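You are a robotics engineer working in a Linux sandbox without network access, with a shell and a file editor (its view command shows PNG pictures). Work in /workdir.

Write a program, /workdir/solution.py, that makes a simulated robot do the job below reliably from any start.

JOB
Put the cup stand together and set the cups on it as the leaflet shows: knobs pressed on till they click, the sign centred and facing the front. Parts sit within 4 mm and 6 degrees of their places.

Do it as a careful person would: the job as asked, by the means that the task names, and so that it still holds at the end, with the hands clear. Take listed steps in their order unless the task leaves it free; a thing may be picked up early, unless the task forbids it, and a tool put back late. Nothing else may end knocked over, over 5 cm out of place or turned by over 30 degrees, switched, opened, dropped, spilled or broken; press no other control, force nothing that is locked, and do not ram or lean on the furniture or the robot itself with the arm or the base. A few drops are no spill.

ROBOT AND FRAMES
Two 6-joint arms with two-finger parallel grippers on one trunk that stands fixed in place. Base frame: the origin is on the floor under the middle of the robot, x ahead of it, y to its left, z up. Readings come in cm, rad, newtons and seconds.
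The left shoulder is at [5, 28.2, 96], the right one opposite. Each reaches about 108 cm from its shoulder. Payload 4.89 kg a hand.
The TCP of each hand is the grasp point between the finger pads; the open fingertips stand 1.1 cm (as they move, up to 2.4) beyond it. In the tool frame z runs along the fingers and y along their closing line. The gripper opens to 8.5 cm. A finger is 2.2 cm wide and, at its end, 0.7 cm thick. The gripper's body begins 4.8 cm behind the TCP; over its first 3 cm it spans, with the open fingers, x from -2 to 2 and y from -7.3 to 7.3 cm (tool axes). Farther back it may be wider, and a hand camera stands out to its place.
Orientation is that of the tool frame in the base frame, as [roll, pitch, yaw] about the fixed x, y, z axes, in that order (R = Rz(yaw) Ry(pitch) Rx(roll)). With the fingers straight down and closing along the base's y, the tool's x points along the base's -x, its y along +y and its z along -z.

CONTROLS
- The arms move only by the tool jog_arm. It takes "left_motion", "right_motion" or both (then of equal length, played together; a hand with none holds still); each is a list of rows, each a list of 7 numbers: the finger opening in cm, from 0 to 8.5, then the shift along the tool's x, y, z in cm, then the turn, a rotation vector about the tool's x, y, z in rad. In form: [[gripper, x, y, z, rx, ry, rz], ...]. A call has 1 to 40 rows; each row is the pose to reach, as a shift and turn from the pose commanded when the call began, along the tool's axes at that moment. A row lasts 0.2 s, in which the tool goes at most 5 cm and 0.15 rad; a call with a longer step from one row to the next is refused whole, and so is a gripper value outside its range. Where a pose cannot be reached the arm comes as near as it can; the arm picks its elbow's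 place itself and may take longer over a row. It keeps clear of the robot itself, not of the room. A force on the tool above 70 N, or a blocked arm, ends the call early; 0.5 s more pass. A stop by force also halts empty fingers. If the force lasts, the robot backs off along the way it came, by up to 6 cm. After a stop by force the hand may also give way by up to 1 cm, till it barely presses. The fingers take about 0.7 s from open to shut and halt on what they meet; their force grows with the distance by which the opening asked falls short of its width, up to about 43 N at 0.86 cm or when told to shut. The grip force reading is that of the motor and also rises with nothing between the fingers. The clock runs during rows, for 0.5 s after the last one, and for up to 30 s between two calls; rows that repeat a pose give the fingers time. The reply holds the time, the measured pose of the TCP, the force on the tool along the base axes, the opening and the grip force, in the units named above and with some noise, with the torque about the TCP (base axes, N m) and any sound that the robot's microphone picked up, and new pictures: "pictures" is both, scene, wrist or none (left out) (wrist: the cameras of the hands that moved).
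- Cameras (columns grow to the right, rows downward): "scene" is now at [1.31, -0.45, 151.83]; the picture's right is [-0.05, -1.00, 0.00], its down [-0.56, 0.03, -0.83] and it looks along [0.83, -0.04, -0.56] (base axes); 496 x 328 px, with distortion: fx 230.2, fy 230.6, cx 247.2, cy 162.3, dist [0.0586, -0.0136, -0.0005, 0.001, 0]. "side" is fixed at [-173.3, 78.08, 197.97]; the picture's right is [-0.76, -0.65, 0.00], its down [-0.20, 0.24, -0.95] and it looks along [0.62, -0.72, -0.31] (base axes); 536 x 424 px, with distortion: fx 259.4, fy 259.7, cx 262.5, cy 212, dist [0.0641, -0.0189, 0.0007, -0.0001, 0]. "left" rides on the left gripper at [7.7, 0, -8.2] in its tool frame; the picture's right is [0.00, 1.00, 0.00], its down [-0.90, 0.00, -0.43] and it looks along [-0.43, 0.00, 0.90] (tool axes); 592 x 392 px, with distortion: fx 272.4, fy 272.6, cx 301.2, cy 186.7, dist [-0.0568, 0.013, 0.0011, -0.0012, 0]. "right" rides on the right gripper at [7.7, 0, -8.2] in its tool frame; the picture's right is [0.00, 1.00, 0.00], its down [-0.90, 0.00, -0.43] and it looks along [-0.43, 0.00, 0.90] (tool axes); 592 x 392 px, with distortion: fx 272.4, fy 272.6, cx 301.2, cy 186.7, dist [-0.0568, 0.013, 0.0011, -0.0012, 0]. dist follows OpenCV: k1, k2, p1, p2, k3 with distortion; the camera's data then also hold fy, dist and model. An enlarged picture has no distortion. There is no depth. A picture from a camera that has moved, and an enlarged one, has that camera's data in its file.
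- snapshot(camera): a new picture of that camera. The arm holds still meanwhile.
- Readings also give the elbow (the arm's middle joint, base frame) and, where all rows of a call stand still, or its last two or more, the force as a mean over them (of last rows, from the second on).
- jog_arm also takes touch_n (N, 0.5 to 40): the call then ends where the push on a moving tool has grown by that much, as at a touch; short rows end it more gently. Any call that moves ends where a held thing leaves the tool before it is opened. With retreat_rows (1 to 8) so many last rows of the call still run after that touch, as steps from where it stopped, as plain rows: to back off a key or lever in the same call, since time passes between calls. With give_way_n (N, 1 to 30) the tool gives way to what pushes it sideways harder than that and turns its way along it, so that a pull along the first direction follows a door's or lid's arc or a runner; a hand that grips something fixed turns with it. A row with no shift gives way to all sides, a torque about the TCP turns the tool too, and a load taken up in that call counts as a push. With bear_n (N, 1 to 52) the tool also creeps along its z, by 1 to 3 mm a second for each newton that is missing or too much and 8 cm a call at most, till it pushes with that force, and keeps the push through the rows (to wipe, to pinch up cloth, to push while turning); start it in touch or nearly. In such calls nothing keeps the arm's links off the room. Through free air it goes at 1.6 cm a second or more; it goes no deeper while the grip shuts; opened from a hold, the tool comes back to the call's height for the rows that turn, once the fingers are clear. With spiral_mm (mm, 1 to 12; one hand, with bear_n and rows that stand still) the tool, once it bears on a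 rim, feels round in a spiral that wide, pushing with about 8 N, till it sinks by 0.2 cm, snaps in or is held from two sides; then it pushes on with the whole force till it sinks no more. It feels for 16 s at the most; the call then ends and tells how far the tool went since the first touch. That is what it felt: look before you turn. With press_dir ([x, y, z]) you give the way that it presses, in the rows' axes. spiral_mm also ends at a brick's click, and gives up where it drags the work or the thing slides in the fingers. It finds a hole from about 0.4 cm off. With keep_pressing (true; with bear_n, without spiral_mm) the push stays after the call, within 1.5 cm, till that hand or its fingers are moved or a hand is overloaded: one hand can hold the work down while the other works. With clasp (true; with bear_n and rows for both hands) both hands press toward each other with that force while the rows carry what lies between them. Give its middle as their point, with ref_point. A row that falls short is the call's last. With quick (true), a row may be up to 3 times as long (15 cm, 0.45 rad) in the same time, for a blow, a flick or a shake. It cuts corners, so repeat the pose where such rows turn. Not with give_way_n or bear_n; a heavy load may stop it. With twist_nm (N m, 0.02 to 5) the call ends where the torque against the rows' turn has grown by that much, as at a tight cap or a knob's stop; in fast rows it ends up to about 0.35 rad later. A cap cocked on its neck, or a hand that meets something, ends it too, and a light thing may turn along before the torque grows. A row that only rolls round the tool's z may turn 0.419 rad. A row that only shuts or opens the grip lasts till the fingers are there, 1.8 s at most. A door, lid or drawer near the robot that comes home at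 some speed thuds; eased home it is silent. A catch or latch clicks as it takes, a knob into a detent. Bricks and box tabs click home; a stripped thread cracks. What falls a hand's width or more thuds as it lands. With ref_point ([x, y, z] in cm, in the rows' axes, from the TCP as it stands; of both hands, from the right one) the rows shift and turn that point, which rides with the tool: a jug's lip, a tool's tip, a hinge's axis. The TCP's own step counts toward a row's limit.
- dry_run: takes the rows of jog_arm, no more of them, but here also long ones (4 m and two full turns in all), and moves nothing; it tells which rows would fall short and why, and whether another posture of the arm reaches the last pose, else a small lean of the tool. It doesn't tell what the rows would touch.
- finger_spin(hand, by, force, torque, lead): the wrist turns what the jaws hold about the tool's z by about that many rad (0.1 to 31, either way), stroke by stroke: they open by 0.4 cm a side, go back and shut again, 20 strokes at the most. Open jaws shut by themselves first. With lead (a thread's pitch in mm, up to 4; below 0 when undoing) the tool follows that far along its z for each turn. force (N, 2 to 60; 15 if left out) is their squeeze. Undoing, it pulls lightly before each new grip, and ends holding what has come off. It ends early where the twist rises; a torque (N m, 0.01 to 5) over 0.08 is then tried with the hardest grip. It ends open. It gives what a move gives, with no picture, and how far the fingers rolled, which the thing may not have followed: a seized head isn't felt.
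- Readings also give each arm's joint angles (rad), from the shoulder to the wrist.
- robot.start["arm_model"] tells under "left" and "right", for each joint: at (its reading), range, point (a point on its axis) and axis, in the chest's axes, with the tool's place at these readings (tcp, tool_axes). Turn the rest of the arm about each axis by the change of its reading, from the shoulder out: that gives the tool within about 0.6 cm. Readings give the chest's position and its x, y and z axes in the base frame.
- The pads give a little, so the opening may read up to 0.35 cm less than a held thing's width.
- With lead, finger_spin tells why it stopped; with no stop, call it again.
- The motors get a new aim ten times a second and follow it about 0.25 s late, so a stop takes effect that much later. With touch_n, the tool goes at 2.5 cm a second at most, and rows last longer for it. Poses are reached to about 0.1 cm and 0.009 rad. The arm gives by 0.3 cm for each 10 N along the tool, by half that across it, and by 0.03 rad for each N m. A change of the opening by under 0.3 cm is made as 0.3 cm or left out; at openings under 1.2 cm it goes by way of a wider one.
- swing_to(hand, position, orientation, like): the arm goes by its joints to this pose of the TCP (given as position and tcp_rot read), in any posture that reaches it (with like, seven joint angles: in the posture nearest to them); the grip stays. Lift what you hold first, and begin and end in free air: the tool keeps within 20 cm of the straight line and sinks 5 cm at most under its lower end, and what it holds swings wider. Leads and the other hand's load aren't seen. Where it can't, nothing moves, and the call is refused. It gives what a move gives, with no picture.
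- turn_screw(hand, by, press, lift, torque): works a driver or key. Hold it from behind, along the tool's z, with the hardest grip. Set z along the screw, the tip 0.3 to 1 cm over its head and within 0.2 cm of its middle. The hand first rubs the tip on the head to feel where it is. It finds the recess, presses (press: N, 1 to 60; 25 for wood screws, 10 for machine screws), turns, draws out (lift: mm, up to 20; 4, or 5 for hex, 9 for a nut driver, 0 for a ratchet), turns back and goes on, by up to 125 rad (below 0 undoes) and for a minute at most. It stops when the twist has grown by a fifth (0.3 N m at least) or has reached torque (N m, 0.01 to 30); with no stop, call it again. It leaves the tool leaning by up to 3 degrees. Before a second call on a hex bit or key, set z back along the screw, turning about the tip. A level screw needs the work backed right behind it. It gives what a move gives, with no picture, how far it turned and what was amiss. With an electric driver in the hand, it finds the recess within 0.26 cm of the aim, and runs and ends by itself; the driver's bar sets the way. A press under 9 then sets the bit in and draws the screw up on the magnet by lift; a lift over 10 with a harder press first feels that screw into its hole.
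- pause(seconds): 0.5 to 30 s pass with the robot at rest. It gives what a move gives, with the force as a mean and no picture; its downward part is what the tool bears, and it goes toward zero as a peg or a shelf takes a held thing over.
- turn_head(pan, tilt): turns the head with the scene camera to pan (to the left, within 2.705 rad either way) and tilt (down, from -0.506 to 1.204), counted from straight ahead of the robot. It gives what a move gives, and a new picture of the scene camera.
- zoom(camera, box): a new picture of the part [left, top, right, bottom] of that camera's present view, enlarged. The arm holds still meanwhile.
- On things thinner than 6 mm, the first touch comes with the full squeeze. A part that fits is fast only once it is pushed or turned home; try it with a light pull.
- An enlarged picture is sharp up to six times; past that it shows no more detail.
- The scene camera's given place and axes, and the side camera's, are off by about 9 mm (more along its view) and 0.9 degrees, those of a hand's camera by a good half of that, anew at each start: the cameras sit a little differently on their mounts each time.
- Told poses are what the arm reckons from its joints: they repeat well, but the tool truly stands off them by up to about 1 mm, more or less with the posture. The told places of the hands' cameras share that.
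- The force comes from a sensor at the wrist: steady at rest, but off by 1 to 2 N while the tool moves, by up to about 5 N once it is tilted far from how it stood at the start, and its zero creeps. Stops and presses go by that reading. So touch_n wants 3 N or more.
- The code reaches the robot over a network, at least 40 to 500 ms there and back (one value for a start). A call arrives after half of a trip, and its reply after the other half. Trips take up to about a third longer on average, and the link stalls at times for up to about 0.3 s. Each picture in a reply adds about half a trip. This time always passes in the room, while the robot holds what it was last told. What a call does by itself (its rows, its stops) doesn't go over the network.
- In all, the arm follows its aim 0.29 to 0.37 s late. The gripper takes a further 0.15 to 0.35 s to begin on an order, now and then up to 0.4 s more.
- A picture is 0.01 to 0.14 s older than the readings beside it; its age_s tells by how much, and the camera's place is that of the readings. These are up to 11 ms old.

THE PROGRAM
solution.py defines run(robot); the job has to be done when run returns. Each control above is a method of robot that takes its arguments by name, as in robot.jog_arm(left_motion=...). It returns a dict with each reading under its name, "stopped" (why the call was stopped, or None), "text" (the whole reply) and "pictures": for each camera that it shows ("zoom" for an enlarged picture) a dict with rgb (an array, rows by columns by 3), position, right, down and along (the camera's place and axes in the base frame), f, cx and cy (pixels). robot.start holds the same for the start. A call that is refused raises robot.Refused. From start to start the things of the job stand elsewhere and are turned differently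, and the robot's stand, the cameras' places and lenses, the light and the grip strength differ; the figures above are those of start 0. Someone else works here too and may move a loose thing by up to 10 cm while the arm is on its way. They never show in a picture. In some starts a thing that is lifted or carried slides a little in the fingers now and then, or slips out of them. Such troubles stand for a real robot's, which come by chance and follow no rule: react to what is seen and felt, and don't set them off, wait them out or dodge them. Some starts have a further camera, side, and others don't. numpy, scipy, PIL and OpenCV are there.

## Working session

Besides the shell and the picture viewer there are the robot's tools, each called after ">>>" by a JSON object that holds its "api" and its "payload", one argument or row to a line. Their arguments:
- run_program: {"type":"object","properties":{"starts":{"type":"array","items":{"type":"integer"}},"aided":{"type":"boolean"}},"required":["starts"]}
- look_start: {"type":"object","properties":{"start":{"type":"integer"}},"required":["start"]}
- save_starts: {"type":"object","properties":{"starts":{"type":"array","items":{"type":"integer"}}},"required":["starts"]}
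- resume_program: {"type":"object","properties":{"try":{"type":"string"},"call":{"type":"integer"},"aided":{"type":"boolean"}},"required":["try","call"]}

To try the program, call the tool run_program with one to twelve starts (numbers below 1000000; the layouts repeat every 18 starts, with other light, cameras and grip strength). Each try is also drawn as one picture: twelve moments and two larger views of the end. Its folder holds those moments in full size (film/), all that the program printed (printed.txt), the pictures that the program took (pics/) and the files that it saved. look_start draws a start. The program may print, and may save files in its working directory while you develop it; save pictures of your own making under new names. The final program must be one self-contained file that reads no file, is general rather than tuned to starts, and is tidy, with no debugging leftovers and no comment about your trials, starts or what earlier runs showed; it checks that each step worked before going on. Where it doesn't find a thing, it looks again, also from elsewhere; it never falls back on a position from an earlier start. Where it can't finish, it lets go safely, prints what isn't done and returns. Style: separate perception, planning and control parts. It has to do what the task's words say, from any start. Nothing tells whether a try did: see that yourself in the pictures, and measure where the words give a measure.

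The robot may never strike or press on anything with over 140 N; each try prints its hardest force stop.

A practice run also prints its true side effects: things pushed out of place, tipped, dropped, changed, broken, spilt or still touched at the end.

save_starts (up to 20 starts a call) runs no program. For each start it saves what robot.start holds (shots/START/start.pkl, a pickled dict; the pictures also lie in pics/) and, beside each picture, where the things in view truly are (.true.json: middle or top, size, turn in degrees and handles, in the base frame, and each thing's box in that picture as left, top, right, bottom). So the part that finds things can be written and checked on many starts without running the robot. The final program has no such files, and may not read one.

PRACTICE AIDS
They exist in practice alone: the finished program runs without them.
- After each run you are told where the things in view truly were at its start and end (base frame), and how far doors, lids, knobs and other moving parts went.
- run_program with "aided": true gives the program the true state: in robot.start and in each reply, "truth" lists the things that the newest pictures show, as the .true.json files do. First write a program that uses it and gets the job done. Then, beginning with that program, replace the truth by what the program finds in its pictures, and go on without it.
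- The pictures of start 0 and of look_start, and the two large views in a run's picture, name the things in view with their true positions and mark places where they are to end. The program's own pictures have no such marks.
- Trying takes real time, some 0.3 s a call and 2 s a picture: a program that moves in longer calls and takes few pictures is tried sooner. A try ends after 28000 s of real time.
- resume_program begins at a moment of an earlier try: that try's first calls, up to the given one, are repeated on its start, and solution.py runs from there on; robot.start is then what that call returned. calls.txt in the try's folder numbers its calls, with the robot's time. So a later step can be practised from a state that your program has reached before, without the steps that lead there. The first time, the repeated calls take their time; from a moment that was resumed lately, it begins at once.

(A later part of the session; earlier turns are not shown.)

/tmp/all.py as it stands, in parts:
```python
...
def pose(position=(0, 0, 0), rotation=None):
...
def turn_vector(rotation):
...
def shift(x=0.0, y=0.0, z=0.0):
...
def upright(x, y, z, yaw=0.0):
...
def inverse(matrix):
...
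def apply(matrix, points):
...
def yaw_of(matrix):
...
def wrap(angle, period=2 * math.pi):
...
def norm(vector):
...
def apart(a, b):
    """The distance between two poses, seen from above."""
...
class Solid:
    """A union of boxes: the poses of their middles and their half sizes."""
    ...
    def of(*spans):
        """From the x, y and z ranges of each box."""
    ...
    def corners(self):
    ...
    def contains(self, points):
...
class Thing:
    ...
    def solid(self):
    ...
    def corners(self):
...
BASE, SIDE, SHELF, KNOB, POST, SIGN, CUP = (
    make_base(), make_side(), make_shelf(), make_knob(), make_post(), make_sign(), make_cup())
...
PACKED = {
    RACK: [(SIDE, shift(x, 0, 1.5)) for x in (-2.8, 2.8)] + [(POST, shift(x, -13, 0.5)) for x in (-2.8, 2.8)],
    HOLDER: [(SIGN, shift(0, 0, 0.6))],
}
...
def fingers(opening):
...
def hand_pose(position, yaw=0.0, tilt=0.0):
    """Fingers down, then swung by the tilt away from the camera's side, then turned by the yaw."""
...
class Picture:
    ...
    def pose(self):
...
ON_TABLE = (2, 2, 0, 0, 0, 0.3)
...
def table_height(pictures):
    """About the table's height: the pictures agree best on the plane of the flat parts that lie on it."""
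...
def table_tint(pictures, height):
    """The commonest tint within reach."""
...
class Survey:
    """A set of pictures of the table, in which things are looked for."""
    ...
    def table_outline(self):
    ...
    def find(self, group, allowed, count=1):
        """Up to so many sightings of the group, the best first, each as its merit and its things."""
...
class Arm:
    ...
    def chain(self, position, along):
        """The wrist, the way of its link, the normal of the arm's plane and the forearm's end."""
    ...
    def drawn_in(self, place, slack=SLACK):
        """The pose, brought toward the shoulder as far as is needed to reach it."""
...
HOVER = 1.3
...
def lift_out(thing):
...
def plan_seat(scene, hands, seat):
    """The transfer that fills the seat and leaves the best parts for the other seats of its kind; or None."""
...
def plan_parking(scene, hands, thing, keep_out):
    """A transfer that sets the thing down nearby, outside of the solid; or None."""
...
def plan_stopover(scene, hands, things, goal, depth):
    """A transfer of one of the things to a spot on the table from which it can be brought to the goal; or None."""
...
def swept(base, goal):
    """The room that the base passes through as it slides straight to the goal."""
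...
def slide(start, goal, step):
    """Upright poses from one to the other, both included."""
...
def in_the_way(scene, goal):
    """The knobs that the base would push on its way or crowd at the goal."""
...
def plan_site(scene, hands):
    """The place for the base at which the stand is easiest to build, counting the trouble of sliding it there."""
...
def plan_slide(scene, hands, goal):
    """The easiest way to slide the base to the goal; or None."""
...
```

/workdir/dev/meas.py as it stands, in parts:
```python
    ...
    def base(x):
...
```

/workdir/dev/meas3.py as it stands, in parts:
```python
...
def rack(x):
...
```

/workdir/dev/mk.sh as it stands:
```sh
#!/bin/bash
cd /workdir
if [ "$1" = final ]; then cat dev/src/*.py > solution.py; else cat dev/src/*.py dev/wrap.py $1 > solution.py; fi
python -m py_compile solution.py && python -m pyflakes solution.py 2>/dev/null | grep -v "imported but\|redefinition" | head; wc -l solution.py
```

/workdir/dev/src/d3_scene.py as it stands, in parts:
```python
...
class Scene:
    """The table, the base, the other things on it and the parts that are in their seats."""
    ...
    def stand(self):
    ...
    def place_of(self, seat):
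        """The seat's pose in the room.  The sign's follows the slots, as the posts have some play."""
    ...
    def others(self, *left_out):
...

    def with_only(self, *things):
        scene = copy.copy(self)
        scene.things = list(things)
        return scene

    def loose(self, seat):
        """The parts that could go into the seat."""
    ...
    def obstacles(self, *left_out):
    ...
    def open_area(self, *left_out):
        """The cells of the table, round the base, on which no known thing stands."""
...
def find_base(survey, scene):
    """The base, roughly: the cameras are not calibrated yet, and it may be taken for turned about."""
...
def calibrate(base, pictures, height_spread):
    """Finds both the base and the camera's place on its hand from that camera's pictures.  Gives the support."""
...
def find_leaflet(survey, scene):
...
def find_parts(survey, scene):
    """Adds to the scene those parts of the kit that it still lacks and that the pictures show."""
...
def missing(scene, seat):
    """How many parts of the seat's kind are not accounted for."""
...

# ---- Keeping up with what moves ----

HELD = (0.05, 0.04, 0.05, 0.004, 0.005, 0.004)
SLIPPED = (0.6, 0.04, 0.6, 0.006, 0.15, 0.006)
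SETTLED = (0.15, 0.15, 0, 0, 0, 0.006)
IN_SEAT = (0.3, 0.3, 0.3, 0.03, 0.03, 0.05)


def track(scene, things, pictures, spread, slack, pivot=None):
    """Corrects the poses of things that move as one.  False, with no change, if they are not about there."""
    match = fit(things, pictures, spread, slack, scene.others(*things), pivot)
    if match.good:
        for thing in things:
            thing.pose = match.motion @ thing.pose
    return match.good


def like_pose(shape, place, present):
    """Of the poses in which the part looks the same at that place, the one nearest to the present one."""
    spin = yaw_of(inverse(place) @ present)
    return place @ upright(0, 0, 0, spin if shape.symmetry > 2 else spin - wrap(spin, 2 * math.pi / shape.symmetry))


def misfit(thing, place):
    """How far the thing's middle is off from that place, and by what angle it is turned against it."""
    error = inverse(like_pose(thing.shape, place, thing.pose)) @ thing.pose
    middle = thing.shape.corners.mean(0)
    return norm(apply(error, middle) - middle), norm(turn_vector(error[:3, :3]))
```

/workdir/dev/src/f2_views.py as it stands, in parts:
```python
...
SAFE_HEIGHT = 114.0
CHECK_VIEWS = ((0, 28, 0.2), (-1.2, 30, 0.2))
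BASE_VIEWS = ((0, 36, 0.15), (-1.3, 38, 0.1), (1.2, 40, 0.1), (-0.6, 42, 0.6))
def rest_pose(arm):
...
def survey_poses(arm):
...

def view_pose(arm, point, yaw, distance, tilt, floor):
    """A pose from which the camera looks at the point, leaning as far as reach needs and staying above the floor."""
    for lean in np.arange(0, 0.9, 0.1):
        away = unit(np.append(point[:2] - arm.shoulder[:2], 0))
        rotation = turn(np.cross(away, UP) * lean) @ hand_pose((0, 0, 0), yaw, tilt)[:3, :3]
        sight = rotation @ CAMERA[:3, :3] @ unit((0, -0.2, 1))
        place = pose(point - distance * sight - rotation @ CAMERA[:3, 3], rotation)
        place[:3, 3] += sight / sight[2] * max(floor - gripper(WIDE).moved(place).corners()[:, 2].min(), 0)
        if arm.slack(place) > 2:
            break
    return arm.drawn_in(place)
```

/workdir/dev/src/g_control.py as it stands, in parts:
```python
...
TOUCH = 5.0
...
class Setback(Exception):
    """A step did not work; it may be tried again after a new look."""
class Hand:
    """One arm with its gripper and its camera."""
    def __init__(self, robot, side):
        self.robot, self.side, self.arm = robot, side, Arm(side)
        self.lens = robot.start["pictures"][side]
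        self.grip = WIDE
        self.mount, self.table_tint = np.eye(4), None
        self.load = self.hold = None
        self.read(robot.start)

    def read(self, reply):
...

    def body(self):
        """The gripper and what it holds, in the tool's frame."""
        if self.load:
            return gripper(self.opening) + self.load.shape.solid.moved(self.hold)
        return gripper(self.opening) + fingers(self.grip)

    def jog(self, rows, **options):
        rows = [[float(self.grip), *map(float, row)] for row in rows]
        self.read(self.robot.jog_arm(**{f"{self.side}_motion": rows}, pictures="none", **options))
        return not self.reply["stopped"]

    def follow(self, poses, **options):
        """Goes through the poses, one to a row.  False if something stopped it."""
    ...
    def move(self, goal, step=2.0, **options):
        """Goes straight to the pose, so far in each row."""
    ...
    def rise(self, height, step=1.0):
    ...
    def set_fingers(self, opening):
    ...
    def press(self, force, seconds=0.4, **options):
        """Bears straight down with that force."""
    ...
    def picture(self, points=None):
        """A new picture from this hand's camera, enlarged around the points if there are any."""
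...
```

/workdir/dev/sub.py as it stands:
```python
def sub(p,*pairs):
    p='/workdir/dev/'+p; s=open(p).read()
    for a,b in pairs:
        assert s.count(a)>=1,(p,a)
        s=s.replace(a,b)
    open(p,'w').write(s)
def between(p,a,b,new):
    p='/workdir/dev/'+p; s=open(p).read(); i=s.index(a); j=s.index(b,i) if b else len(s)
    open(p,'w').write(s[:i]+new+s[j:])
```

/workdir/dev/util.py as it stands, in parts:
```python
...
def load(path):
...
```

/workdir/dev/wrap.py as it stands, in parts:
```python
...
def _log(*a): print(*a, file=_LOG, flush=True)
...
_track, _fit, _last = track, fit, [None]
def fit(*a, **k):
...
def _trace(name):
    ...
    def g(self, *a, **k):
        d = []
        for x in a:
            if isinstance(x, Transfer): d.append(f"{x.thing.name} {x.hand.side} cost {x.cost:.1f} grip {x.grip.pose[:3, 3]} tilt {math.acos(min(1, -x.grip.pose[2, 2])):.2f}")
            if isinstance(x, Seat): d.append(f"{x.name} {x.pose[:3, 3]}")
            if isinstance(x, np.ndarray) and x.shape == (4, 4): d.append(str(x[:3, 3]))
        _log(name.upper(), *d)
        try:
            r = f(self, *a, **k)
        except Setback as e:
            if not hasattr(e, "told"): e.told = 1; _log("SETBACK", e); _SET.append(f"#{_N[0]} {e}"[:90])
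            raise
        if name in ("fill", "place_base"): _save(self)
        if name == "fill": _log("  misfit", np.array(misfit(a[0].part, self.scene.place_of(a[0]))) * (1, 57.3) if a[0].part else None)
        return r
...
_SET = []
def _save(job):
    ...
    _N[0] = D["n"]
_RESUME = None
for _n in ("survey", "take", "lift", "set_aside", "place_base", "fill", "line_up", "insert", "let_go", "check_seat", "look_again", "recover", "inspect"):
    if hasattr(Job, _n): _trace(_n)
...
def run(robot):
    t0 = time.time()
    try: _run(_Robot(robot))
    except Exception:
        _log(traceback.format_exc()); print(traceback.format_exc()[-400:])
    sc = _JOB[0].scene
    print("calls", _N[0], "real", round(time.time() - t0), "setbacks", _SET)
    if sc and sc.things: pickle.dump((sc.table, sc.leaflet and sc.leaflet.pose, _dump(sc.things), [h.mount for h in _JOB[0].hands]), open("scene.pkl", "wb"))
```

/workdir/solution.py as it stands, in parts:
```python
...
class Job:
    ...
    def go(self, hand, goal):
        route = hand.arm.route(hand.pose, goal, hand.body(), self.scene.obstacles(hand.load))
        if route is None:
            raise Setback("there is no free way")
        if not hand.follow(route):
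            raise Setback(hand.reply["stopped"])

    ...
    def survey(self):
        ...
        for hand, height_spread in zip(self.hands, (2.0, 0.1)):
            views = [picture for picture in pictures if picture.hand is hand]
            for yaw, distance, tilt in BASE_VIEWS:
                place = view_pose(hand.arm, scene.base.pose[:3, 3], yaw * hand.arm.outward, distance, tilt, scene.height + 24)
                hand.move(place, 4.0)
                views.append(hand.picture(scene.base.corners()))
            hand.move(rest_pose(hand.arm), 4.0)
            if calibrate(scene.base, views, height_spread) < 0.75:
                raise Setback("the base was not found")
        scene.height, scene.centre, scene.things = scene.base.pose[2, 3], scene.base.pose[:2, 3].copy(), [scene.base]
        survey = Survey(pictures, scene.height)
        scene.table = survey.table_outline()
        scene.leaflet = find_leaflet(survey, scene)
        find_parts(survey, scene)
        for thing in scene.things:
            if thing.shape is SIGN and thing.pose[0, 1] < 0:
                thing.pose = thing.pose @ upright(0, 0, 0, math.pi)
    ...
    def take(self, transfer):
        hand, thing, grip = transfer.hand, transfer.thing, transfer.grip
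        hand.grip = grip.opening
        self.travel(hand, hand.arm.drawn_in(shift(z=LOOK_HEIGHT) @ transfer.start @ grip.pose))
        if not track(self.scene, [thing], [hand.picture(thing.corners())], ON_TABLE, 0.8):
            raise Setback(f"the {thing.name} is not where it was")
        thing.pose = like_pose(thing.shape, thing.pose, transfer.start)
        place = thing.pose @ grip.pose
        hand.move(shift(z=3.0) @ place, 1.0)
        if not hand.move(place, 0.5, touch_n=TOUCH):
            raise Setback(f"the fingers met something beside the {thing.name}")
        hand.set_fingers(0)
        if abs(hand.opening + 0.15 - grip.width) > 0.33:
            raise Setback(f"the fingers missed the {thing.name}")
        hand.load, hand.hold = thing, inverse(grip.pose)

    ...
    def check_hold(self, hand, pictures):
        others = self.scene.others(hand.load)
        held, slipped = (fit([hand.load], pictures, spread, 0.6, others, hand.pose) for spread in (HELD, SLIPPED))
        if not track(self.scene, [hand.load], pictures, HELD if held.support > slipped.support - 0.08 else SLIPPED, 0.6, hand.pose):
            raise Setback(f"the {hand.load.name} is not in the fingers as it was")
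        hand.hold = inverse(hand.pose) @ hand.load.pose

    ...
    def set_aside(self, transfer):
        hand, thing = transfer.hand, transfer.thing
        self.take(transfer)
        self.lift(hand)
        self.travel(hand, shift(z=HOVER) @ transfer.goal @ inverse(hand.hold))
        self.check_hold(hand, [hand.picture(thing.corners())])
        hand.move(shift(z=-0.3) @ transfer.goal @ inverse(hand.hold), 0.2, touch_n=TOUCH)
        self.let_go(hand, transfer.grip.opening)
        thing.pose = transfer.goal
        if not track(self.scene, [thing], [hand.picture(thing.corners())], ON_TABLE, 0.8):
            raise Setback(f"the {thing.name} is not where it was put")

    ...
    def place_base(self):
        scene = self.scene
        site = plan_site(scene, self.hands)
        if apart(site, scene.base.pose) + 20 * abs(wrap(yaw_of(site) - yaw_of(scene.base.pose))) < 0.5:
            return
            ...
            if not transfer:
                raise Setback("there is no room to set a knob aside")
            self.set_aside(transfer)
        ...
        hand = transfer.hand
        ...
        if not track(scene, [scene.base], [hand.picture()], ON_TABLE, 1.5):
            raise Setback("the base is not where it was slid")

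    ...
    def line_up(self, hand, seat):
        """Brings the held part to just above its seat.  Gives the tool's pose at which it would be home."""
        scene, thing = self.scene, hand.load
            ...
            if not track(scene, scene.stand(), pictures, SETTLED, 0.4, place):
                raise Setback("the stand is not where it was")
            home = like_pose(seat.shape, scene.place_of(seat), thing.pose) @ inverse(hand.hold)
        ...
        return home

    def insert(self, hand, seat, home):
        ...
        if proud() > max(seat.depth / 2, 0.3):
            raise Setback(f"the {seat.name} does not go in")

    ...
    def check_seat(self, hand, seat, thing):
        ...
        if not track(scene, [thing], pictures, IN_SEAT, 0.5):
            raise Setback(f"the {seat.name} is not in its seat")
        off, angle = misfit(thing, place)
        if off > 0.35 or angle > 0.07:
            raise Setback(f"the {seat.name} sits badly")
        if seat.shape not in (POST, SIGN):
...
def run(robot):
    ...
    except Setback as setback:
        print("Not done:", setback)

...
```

View /tmp/a.png

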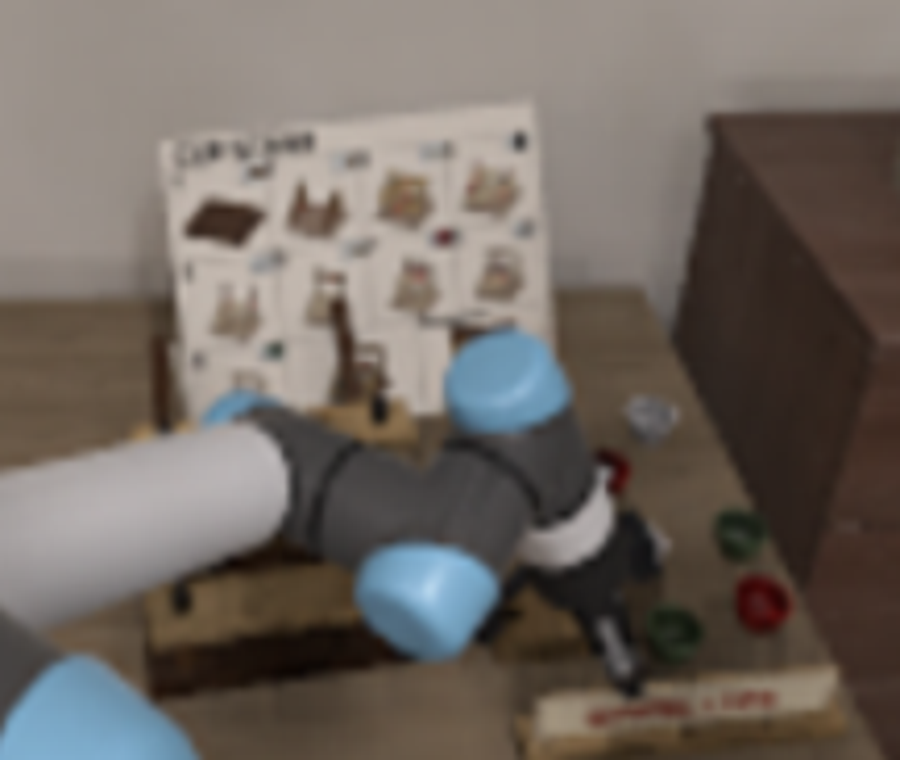

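```bash
cd /workdir && python - <<'EOF'
exec(open('/workdir/dev/sub.py').read())
between('src/d3_scene.py','# ---- Keeping up with what moves',None,'''# ---- Keeping up with what moves ----

SETTLED = (0.15, 0.15, 0, 0, 0, 0.006)
IN_SEAT = (0.3, 0.3, 0.3, 0.03, 0.03, 0.05)
HELD = (0.05, 0.04, 0.05, 0.004, 0.005, 0.004)
SLIPPED = (0.6, 0.04, 0.6, 0.006, 0.15, 0.006)


def track(scene, things, pictures, spread, slack, pivot=None):
    """Corrects the poses of things that move as one.  False, with no change, if they are not about there."""
    match = fit(things, pictures, spread, slack, scene.others(*things), pivot)
    if match.good:
        for thing in things:
            thing.pose = match.motion @ thing.pose
    return match.good


def track_load(scene, thing, pictures, tool):
    """The same for a thing in the fingers.  It counts as having slid only where the pictures say so clearly."""
    held, slipped = (fit([thing], pictures, spread, 0.6, scene.others(thing), tool) for spread in (HELD, SLIPPED))
    return track(scene, [thing], pictures, SLIPPED if slipped.support > held.support + 0.08 else HELD, 0.6, tool)


def is_gone(scene, thing, pictures):
    """Whether the pictures show the thing's place without it."""
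    match = fit([thing], pictures, (0.15, 0.15, 0.1, 0.01, 0.01, 0.01), 0.4, scene.others(thing))
    return match.seen >= 10 and match.support < 0.42


def refresh(scene, pictures):
    """Brings the scene up to date: follows what is about in its place and searches for the rest."""
    groups = [scene.stand()] + [scene.packed_with(thing) for thing in scene.things if thing.shape in PACKED]
    groups += [[thing] for thing in scene.others(*itertools.chain(*groups))]
    moved = [group for group in groups if not track(scene, group, pictures, ON_TABLE, 0.8)
             and is_gone(scene, group[0], pictures)]
    scene.things = scene.others(*itertools.chain(*moved))
    survey = Survey(pictures, scene.height)
    for group in moved:
        if len(group) > 1 or group[0] is scene.base:
            places = [Thing(thing.shape, inverse(group[0].pose) @ thing.pose, thing.colour) for thing in group]
            for _, found in survey.find(places, scene.open_area()):
                for thing, sighting in zip(group, found):
                    thing.pose = sighting.pose
            scene.things += group
    for thing in [thing for group in groups for thing in group[1:] if is_gone(scene, thing, pictures)]:
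        scene.forget(thing)
    find_parts(survey, scene)


def like_pose(shape, place, present):
    """Of the poses in which the part looks the same at that place, the one nearest to the present one."""
    spin = yaw_of(inverse(place) @ present)
    return place @ upright(0, 0, 0, spin if shape.symmetry > 2 else spin - wrap(spin, 2 * math.pi / shape.symmetry))


def misfit(thing, place):
    """How far the thing's middle is off from that place, and by what angle it is turned against it."""
    error = inverse(like_pose(thing.shape, place, thing.pose)) @ thing.pose
    middle = thing.shape.corners.mean(0)
    return norm(apply(error, middle) - middle), norm(turn_vector(error[:3, :3]))


def face_print(sign, picture):
    """Turns the sign's pose about if the face that the picture shows is not what that pose makes it."""
    side = np.sign(apply(inverse(sign.pose), picture.pose[:3, 3])[1])
    points = np.array([(x, 0.27 * side, z) for x in np.arange(-7, 7, 0.13) for z in np.arange(2, 3.6, 0.2)])
    share = face_shows(picture, sign, points, ["red", "dark wood"])
    if share is not None and (share > 0.08) == (side > 0):
        sign.pose = sign.pose @ upright(0, 0, 0, math.pi)
    return share is not None
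''')
sub('src/d3_scene.py',('''    def with_only(self''','''    def packed_with(self, rack):
        """A rack or holder and the parts that stand in it."""
        return [rack] + [thing for thing in self.others(rack) if rack.solid().contains(thing.pose[None, :3, 3])[0]]

    def forget(self, thing):
        self.things = self.others(thing)
        for seat in self.seats:
            seat.part = None if seat.part is thing else seat.part

    def with_only(self'''))
sub('src/g_control.py',('''        self.read(self.robot.jog_arm(**{f"{self.side}_motion": rows}, pictures="none", **options))
''','''        self.read(self.robot.jog_arm(**{f"{self.side}_motion": rows}, pictures="none", **options))
'''),('''        self.load = self.hold = None
''','''        self.load = self.hold = self.transfer = None
'''),('''    def body(self):''','''    def holds(self):
        """Whether the fingers stand as far apart as the part that they took is wide."""
        return abs(self.opening + 0.1 - self.transfer.grip.width) < 0.3

    def body(self):'''))
sub('src/f2_views.py',('''def view_pose(''','''def search_views(arm, centre):
    """Further views of the table on this arm's side: the point, yaw, distance and tilt of each."""
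    spots = (((-12, 8), 0.9), ((8, 25), -0.9), ((-12, 35), 0), ((10, 5), -1.2))
    return [(centre + (x, y * arm.outward, 0), yaw, 40, 0.1) for (x, y), yaw in spots]


def view_pose('''),('hand_pose((0, 0, 0), yaw, tilt)','hand_pose((0, 0, 0), yaw * arm.outward, tilt)'))
EOF
cat > dev/src/h_job.py <<'EOF'


# =============================================================================
# THE JOB
# =============================================================================

TRIES = 4
LOOK_HEIGHT = 4.5


class Job:
    def __init__(self, robot):
        self.hands = [Hand(robot, side) for side in ("left", "right")]
        self.scene = None

    def do(self):
        if not self.scene:
            self.survey()
            self.attempt(self.place_base)
        for _ in range(3):
            for seat in self.scene.seats:
                if not seat.part:
                    self.attempt(self.fill, seat)
            self.look_again()
            if all(seat.part for seat in self.scene.seats):
                break

    def attempt(self, step, *arguments):
        for tries_left in reversed(range(TRIES)):
            try:
                return step(*arguments)
            except Setback:
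                if not tries_left:
                    raise
            self.free_hands()
            self.look_again()

    # ---- Getting about ----

    def go(self, hand, goal):
        route = hand.arm.route(hand.pose, goal, hand.body(), self.scene.obstacles(hand.load))
        if route is None:
            raise Setback("there is no free way")
        if not hand.follow(route):
            raise Setback(hand.reply["stopped"])

    def rest(self, hand):
        if apart(hand.pose, rest_pose(hand.arm)) > 1:
            self.go(hand, rest_pose(hand.arm))

    def travel(self, hand, goal):
        for other in self.hands:
            if other is not hand:
                self.rest(other)
        self.go(hand, goal)

    def free_hands(self):
        """Puts back what a hand holds and lifts both hands clear."""
        for hand in self.hands:
            if hand.load and hand.holds():
                hand.rise(3.0)
                self.put_down(hand, hand.transfer.start, lift_out(hand.load) - HOVER)
            elif hand.transfer:
                self.let_go(hand)

    # ---- Looking ----

    def look_at(self, hand, point, yaw, distance, tilt, points=None):
        floor = max(thing.corners()[:, 2].max() for thing in self.scene.things) + 2
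        self.travel(hand, view_pose(hand.arm, point, yaw, distance, tilt, floor))
        return hand.picture(points)

    def survey(self):
        pictures = []
        for hand in self.hands:
            hand.rise(SAFE_HEIGHT - 2 - hand.pose[2, 3], 4.0)
            for place in survey_poses(hand.arm):
                hand.move(place, 4.0)
                pictures.append(hand.picture())
            hand.move(rest_pose(hand.arm), 4.0)
        scene = self.scene = Scene(table_height(pictures))
        for hand in self.hands:
            hand.table_tint = table_tint([picture for picture in pictures if picture.hand is hand], scene.height)
        survey = Survey(pictures, scene.height)
        scene.table = survey.table_outline()
        scene.base = find_base(survey, scene)
        for hand, height_spread in zip(self.hands, (2.0, 0.1)):
            views = [picture for picture in pictures if picture.hand is hand]
            for view in BASE_VIEWS:
                hand.move(view_pose(hand.arm, scene.base.pose[:3, 3], *view, scene.height + 24), 4.0)
                views.append(hand.picture(scene.base.corners()))
            hand.move(rest_pose(hand.arm), 4.0)
            if calibrate(scene.base, views, height_spread) < 0.75:
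                raise Setback("the base was not found")
        scene.height, scene.centre, scene.things = scene.base.pose[2, 3], scene.base.pose[:2, 3].copy(), [scene.base]
        survey = Survey(pictures, scene.height)
        scene.table = survey.table_outline()
        scene.leaflet = find_leaflet(survey, scene)
        find_parts(survey, scene)
        self.search(pictures)
        for sign in [thing for thing in scene.things if thing.shape is SIGN]:
            face_print(sign, self.look_at(self.hands[1], sign.corners().mean(0), 0, 34, 0.5, sign.corners()))

    def look_again(self):
        pictures = []
        for hand in self.hands:
            for place in survey_poses(hand.arm):
                self.travel(hand, place)
                pictures.append(hand.picture())
        refresh(self.scene, pictures)
        self.search(pictures)

    def search(self, pictures):
        """Looks from further places for as long as a part is missing."""
        scene = self.scene
        for hand in self.hands:
            if any(missing(scene, seat) for seat in scene.seats):
                pictures = pictures + [self.look_at(hand, *view)
                                       for view in search_views(hand.arm, np.append(scene.centre, scene.height))]
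                find_parts(Survey(pictures, scene.height), scene)

    # ---- Handling a part ----

    def take(self, transfer):
        hand, thing, grip = transfer.hand, transfer.thing, transfer.grip
        hand.grip = grip.opening
        self.travel(hand, hand.arm.drawn_in(shift(z=LOOK_HEIGHT) @ transfer.start @ grip.pose))
        if not track(self.scene, [thing], [hand.picture(thing.corners())], ON_TABLE, 0.8):
            raise Setback(f"the {thing.name} is not where it was")
        thing.pose = transfer.start = like_pose(thing.shape, thing.pose, transfer.start)
        hand.transfer = transfer
        hand.move(shift(z=3.0) @ thing.pose @ grip.pose, 1.0)
        if not hand.move(thing.pose @ grip.pose, 0.5, touch_n=TOUCH):
            raise Setback(f"the fingers met something beside the {thing.name}")
        hand.set_fingers(0)
        if not hand.holds():
            raise Setback(f"the fingers missed the {thing.name}")
        hand.load, hand.hold = thing, inverse(grip.pose)

    def lift(self, hand):
        if not hand.rise(lift_out(hand.load), 0.5) or not hand.holds():
            raise Setback(f"the {hand.load.name} did not come up")

    def check_hold(self, hand, pictures):
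        if not hand.holds() or not track_load(self.scene, hand.load, pictures, hand.pose):
            raise Setback(f"the {hand.load.name} is not in the fingers as it was")
        hand.hold = inverse(hand.pose) @ hand.load.pose

    def let_go(self, hand):
        opening, hand.load, hand.transfer = hand.transfer.grip.opening, None, None
        hand.set_fingers(opening)
        hand.move(hand.arm.drawn_in(shift(z=LOOK_HEIGHT) @ hand.pose, 0.5), 1.0)

    def put_down(self, hand, place, depth=0.0):
        thing = hand.load
        self.travel(hand, shift(z=depth + HOVER) @ place @ inverse(hand.hold))
        self.check_hold(hand, [hand.picture(thing.corners())])
        hand.move(shift(z=depth + HOVER) @ place @ inverse(hand.hold), 0.5)
        hand.move(shift(z=-0.3) @ place @ inverse(hand.hold), 0.2, touch_n=TOUCH)
        self.let_go(hand)
        thing.pose = place

    def set_aside(self, transfer):
        hand, thing = transfer.hand, transfer.thing
        self.take(transfer)
        self.lift(hand)
        self.put_down(hand, transfer.goal)
        if not track(self.scene, [thing], [hand.picture(thing.corners())], ON_TABLE, 0.8):
            raise Setback(f"the {thing.name} is not where it was put")

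    # ---- The base ----

    def place_base(self):
        scene = self.scene
        site = plan_site(scene, self.hands)
        if misfit(scene.base, site) < (0.5, 0.03):
            return
        for knob in sorted(in_the_way(scene, site), key=lambda thing: thing.pose[0, 3]):
            transfer = plan_parking(scene, self.hands, knob, swept(scene.base, site))
            if not transfer:
                raise Setback("there is no room to set a knob aside")
            self.set_aside(transfer)
        transfer = plan_slide(scene, self.hands, site)
        hand = transfer.hand
        self.take(transfer)
        hand.follow([place @ inverse(hand.hold) for place in slide(scene.base.pose, site, 0.6)[1:]])
        self.let_go(hand)
        scene.base.pose = site
        if not track(scene, [scene.base], [hand.picture()], ON_TABLE, 1.5):
            raise Setback("the base is not where it was slid")

    # ---- Filling a seat ----

    def fill(self, seat):
        scene = self.scene
        if not scene.loose(seat):
            raise Setback(f"no {seat.name} was found")
        transfer = plan_seat(scene, self.hands, seat)
        if not transfer:
            stopover = plan_stopover(scene, self.hands, scene.loose(seat), scene.place_of(seat), seat.depth)
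            if not stopover:
                raise Setback(f"the {seat.name} cannot be brought to its seat")
            self.set_aside(stopover)
            return self.fill(seat)
        hand, thing = transfer.hand, transfer.thing
        self.take(transfer)
        self.lift(hand)
        self.travel(hand, shift(z=seat.depth + HOVER) @ transfer.goal @ inverse(hand.hold))
        self.insert(hand, seat, self.line_up(hand, seat))
        self.let_go(hand)
        thing.pose = like_pose(seat.shape, scene.place_of(seat), thing.pose)
        self.check_seat(hand, seat, thing)

    def line_up(self, hand, seat):
        """Brings the held part to just above its seat.  Gives the tool's pose at which it would be home."""
        scene, thing = self.scene, hand.load
        for _ in range(3):
            place = like_pose(seat.shape, scene.place_of(seat), thing.pose)
            around = np.vstack([thing.corners(), Solid.of(((-4, 4), (-4, 4), (-2, 0))).moved(place).corners()])
            pictures = [hand.picture(around)]
            self.check_hold(hand, pictures)
            if not track(scene, scene.stand(), pictures, SETTLED, 0.4, place):
                raise Setback("the stand is not where it was")
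            home = like_pose(seat.shape, scene.place_of(seat), thing.pose) @ inverse(hand.hold)
            off, angle = misfit(thing, shift(z=seat.depth + HOVER) @ scene.place_of(seat))
            hand.move(shift(z=seat.depth + HOVER) @ home, 0.3)
            if off < 0.3 and angle < 0.04:
                break
        return home

    def insert(self, hand, seat, home):
        def proud():
            return hand.pose[2, 3] - home[2, 3]

        hand.move(shift(z=seat.depth + 0.4) @ home, 0.4)
        hand.move(shift(z=-0.3) @ home, 0.15, touch_n=TOUCH)
        if proud() > max(seat.depth - 0.25, 0.4):
            hand.press(10, spiral_mm=3)
        if seat.shape is KNOB:
            for force in (20, 35, 52):
                hand.press(force, 1.4)
                if hand.reply.get("heard"):
                    break
        elif proud() > 0.15:
            hand.press(12, 1.0)
        if proud() > max(seat.depth / 2, 0.3):
            raise Setback(f"the {seat.name} does not go in")

    def check_seat(self, hand, seat, thing):
        scene = self.scene
        points = np.vstack([thing.corners(), Solid.of(((-7, 7), (-7, 7), (0, 0))).moved(thing.pose).corners()])
        views = CHECK_VIEWS[:2 if seat.shape in (POST, SIGN) else 1]
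        pictures = [self.look_at(hand, points.mean(0), *view, points) for view in views]
        if not track(scene, scene.stand(), pictures, ON_TABLE, 1.0):
            raise Setback("the stand is not where it was")
        place = thing.pose = like_pose(seat.shape, scene.place_of(seat), thing.pose)
        if not track(scene, [thing], pictures, IN_SEAT, 0.5):
            raise Setback(f"the {seat.name} is not in its seat")
        off, angle = misfit(thing, place)
        if off > 0.35 or angle > 0.07:
            raise Setback(f"the {seat.name} sits badly")
        if seat.shape not in (POST, SIGN):
            thing.pose = place
        seat.part = thing


def run(robot):
    job = Job(robot)
    try:
        job.do()
        for hand in job.hands:
            job.rest(hand)
    except Setback as setback:
        print("Not done:", setback)
EOF
python - <<'EOF'
exec(open('/workdir/dev/sub.py').read())
sub('wrap.py',('''            if not hasattr(e, "told"): e.told = 1; _log("SETBACK", e); _SET.append(f"#{_N[0]} {e}"[:90])''','''            if not hasattr(e, "told"):
                e.told = 1; _log("SETBACK", e); _SET.append(f"#{_N[0]} {e}"[:100])
                if len(_SET) > _MAXSET: raise RuntimeError("too many setbacks")'''),('_RESUME = None','_RESUME = None; _MAXSET = 4'),
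 ('''        if name in ("fill", "place_base"): _save(self)''','''        if name in ("fill", "place_base", "look_again"): _save(self)
        if name in ("survey", "look_again"): _log("  things", len(self.scene.things), "missing", sorted({s.name for s in self.scene.seats if missing(self.scene, s)}), "empty", sum(not s.part for s in self.scene.seats))'''),
 ('print(traceback.format_exc()[-400:])','print(traceback.format_exc()[-150:])'),('"let_go", ','"let_go", "put_down", "free_hands", "search", '))
open('/workdir/dev/wrap.py','a').write('''_face = face_shows
def face_shows(*a):
    r = _face(*a); _log("  face", r); return r
_gone = is_gone
def is_gone(scene, thing, pictures):
    r = _gone(scene, thing, pictures); _log("  gone?", thing.name, thing.pose[:3, 3], f"{_last[0].support:.2f} {_last[0].seen:.0f}", r); return r
''')
EOF
dev/mk.sh
```

```text
1859 solution.py
```

>>> {"api": "run_program", "payload": {
  "starts": [0,110,111,112]
}}

```text
start 0: the program ran to its end; ended at 285 s after 129 calls; force stops 0; side effects: stand tread1 is still touched; picture: runs/015_start0/film.png
truly, at the start (base frame, cm): cup stand base middle [84.8, -2.9, 74.0], turned -96.0 degrees; stepped side middle [87.8, -22.4, 80.6], turned -86.0 degrees; sign post middle [74.8, -23.3, 83.0], turned -86.0 degrees; stepped side middle [88.2, -28.0, 80.6], turned -86.0 degrees; sign post middle [75.3, -28.9, 83.0], turned -86.0 degrees; stand shelf middle [77.2, 17.2, 73.6], turned -1.0 degrees; green sipping cup middle [72.4, -36.8, 74.6], turned -6.0 degrees; green sipping cup middle [84.0, -46.9, 74.6], turned -179.0 degrees; stand shelf middle [81.9, 27.3, 73.6], turned -4.0 degrees; white sipping cup middle [82.4, -36.5, 74.6], turned -169.0 degrees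; white sipping cup middle [100.6, -43.1, 74.6], turned -2.0 degrees; stand shelf middle [75.7, 37.9, 73.6], turned -10.0 degrees; red sipping cup middle [92.7, -36.1, 74.6], turned -179.0 degrees; red sipping cup middle [75.5, -45.8, 74.6], turned 163.0 degrees; cup sign middle [64.4, -35.0, 76.3], turned -85.0 degrees; black knob middle [63.3, 6.9, 74.0], turned -104.0 degrees
truly, at the end (base frame, cm): cup stand base middle [82.3, -3.0, 74.0], turned -82.0 degrees; stepped side middle [79.5, 6.8, 80.3], turned -83.0 degrees; sign post middle [74.8, -23.3, 83.0], turned -86.0 degrees; stepped side middle [82.1, -13.1, 80.3], turned -83.0 degrees; sign post middle [75.3, -28.9, 83.0], turned -86.0 degrees; stand shelf middle [74.8, -3.9, 77.8], turned -83.0 degrees; green sipping cup middle [72.4, -36.8, 74.6], turned -6.0 degrees; green sipping cup middle [84.0, -46.9, 74.6], turned -179.0 degrees; stand shelf middle [76.1, 25.9, 76.1], turned -4.0 degrees; white sipping cup middle [82.4, -36.5, 74.6], turned -169.0 degrees; white sipping cup middle [100.6, -43.1, 74.6], turned -2.0 degrees; stand shelf middle [80.8, -3.2, 81.3], turned -83.0 degrees; red sipping cup middle [92.7, -36.1, 74.6], turned -179.0 degrees; red sipping cup middle [75.5, -45.8, 74.6], turned 163.0 degrees; cup sign middle [64.4, -35.0, 76.3], turned -85.0 degrees; black knob middle [63.3, 6.9, 74.0], turned -104.0 degrees
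Not done: the shelf is not in the fingers as it was
calls 129 real 391 setbacks ['#108 the shelf is not where it was', '#126 the shelf is not in the fingers as it was', '#129 the shelf is not in the fingers as it was']

start 110: the program ran to its end; ended at 925 s after 428 calls; force stops 0; side effects: none; picture: runs/015_start110/film.png
truly, at the start (base frame, cm): cup stand base middle [87.3, -13.7, 74.0], turned -92.0 degrees; stepped side middle [90.2, -32.1, 80.6], turned -89.0 degrees; sign post middle [77.2, -32.3, 83.0], turned -89.0 degrees; stepped side middle [90.3, -37.7, 80.6], turned -89.0 degrees; sign post middle [77.3, -37.9, 83.0], turned -89.0 degrees; stand shelf middle [84.4, 6.0, 73.6], turned -178.0 degrees; green sipping cup middle [74.8, -45.5, 74.6], turned -180.0 degrees; green sipping cup middle [83.2, -54.5, 74.6], turned 10.0 degrees; stand shelf middle [80.5, 15.1, 73.6], turned -5.0 degrees; white sipping cup middle [84.2, -46.1, 74.6], turned 159.0 degrees; white sipping cup middle [99.5, -46.0, 74.6], turned 168.0 degrees; stand shelf middle [93.1, 29.6, 73.6], turned 176.0 degrees; red sipping cup middle [91.8, -45.5, 74.6], turned -180.0 degrees; red sipping cup middle [74.8, -53.5, 74.6], turned -180.0 degrees; cup sign middle [67.4, -44.5, 76.3], turned -94.0 degrees; black knob middle [62.7, -1.9, 74.0], turned -102.0 degrees
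truly, at the end (base frame, cm): cup stand base middle [78.5, -13.6, 74.0], turned -85.0 degrees; stepped side middle [76.1, -3.7, 80.3], turned -85.0 degrees; sign post middle [87.2, -2.7, 82.9], turned -85.0 degrees; stepped side middle [77.9, -23.7, 80.3], turned -85.0 degrees; sign post middle [89.1, -22.6, 82.9], turned -85.0 degrees; stand shelf middle [82.9, -13.2, 84.8], turned -85.0 degrees; green sipping cup middle [71.5, -18.2, 79.6], turned -126.0 degrees; green sipping cup middle [70.6, -10.3, 79.6], turned 31.0 degrees; stand shelf middle [71.0, -14.3, 77.8], turned -84.0 degrees; white sipping cup middle [76.7, -9.6, 83.1], turned -166.0 degrees; white sipping cup middle [77.4, -17.6, 83.1], turned -172.0 degrees; stand shelf middle [77.0, -13.7, 81.3], turned 95.0 degrees; red sipping cup middle [82.5, -9.1, 86.6], turned -163.0 degrees; red sipping cup middle [83.3, -17.1, 86.6], turned -130.0 degrees; cup sign middle [88.2, -12.7, 92.9], turned -85.0 degrees; black knob middle [70.1, -4.3, 79.4], turned -109.0 degrees
calls 428 real 1417 setbacks ['#50 the fingers missed the knob']

start 111: the program ran to its end; ended at 443 s after 196 calls; force stops 0; side effects: stand side0 is still touched; picture: runs/015_start111/film.png
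truly, at the start (base frame, cm): cup stand base middle [90.0, 3.7, 74.0], turned -89.0 degrees; stepped side middle [86.2, -17.0, 80.6], turned -93.0 degrees; sign post middle [73.2, -16.3, 83.0], turned -93.0 degrees; stepped side middle [85.9, -22.6, 80.6], turned -93.0 degrees; sign post middle [72.9, -21.9, 83.0], turned -93.0 degrees; stand shelf middle [80.0, 22.4, 73.6], turned -3.0 degrees; green sipping cup middle [72.6, -30.8, 74.6], turned 175.0 degrees; green sipping cup middle [84.9, -38.8, 74.6], turned 177.0 degrees; stand shelf middle [77.0, 32.2, 73.6], turned 5.0 degrees; white sipping cup middle [80.5, -31.2, 74.6], turned -92.0 degrees; white sipping cup middle [103.7, -38.1, 74.6], turned 158.0 degrees; stand shelf middle [83.9, 41.3, 73.6], turned -179.0 degrees; red sipping cup middle [95.0, -32.0, 74.6], turned -153.0 degrees; red sipping cup middle [76.6, -39.4, 74.6], turned 161.0 degrees; cup sign middle [64.8, -30.0, 76.3], turned -88.0 degrees; black knob middle [73.0, 1.6, 74.0], turned -79.0 degrees
truly, at the end (base frame, cm): cup stand base middle [69.4, 4.3, 74.0], turned -94.0 degrees; stepped side middle [74.1, 14.1, 82.3], turned -95.0 degrees; sign post middle [73.2, -16.3, 83.0], turned -93.0 degrees; stepped side middle [85.9, -22.5, 80.6], turned -93.0 degrees; sign post middle [72.9, -21.9, 83.0], turned -93.0 degrees; stand shelf middle [80.0, 22.4, 73.6], turned -3.0 degrees; green sipping cup middle [72.6, -30.8, 74.6], turned 175.0 degrees; green sipping cup middle [84.9, -38.8, 74.6], turned 177.0 degrees; stand shelf middle [77.0, 32.2, 73.6], turned 5.0 degrees; white sipping cup middle [80.5, -31.2, 74.6], turned -92.0 degrees; white sipping cup middle [103.7, -38.1, 74.6], turned 158.0 degrees; stand shelf middle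 [83.9, 41.3, 73.6], turned -179.0 degrees; red sipping cup middle [95.0, -32.0, 74.6], turned -153.0 degrees; red sipping cup middle [76.6, -39.4, 74.6], turned 161.0 degrees; cup sign middle [64.8, -30.0, 76.3], turned -88.0 degrees; black knob middle [94.0, 28.7, 74.0], turned -65.0 degrees
Not done: the stand is not where it was
calls 196 real 581 setbacks ['#116 the stand is not where it was', '#141 the stand is not where it was', '#171 the side does not go in', '#196 the stand is not where it was']

start 112: the program ran to its end; ended at 763 s after 390 calls; force stops 0; side effects: stand post1 is still touched; picture: runs/015_start112/film.png
truly, at the start (base frame, cm): cup stand base middle [87.7, -2.8, 74.0], turned -82.0 degrees; stepped side middle [87.3, -22.4, 80.6], turned -90.0 degrees; sign post middle [74.3, -22.4, 83.0], turned -90.0 degrees; stepped side middle [87.3, -28.0, 80.6], turned -90.0 degrees; sign post middle [74.3, -28.0, 83.0], turned -90.0 degrees; stand shelf middle [78.4, 18.3, 73.6], turned 1.0 degrees; green sipping cup middle [74.5, -36.2, 74.6], turned 171.0 degrees; green sipping cup middle [82.3, -44.7, 74.6], turned 136.0 degrees; stand shelf middle [87.5, 30.3, 73.6], turned 11.0 degrees; white sipping cup middle [84.0, -35.5, 74.6], turned 179.0 degrees; white sipping cup middle [101.5, -42.6, 74.6], turned -164.0 degrees; stand shelf middle [75.3, 40.1, 73.6], turned 0.0 degrees; red sipping cup middle [92.8, -36.5, 74.6], turned -159.0 degrees; red sipping cup middle [73.8, -44.8, 74.6], turned -179.0 degrees; cup sign middle [66.3, -33.6, 76.3], turned -83.0 degrees; black knob middle [70.2, 8.1, 74.0], turned -72.0 degrees
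truly, at the end (base frame, cm): cup stand base middle [74.5, -2.6, 74.0], turned -87.0 degrees; stepped side middle [72.3, 7.3, 80.3], turned -87.0 degrees; sign post middle [74.3, -22.4, 83.0], turned -90.0 degrees; stepped side middle [73.5, -12.7, 80.3], turned -87.0 degrees; sign post middle [74.2, -28.0, 86.5], turned -91.0 degrees; stand shelf middle [72.9, -2.7, 81.3], turned -87.0 degrees; green sipping cup middle [74.5, -36.2, 74.6], turned 171.0 degrees; green sipping cup middle [82.3, -44.7, 74.6], turned 136.0 degrees; stand shelf middle [78.9, -2.4, 84.8], turned -86.0 degrees; white sipping cup middle [84.0, -35.5, 74.6], turned 179.0 degrees; white sipping cup middle [101.5, -42.6, 74.6], turned -164.0 degrees; stand shelf middle [66.9, -3.1, 77.8], turned -87.0 degrees; red sipping cup middle [92.8, -36.5, 74.6], turned -159.0 degrees; red sipping cup middle [73.8, -44.8, 74.6], turned -179.0 degrees; cup sign middle [66.3, -33.6, 76.3], turned -83.0 degrees; black knob middle [78.3, 7.6, 86.4], turned -57.0 degrees
 _MAXSET: raise RuntimeError("too many setbacks")
                            ^^^^^^^^^^^^^^^^^^^^^^^^^^^^^^^^^^^^^^^
RuntimeError: too many setbacks

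calls 390 real 1099 setbacks ['#286 the knob cannot be brought to its seat', '#321 there is no free way', '#344 there is no free way', '#367 there is no free way', '#390 there is no free way']
```

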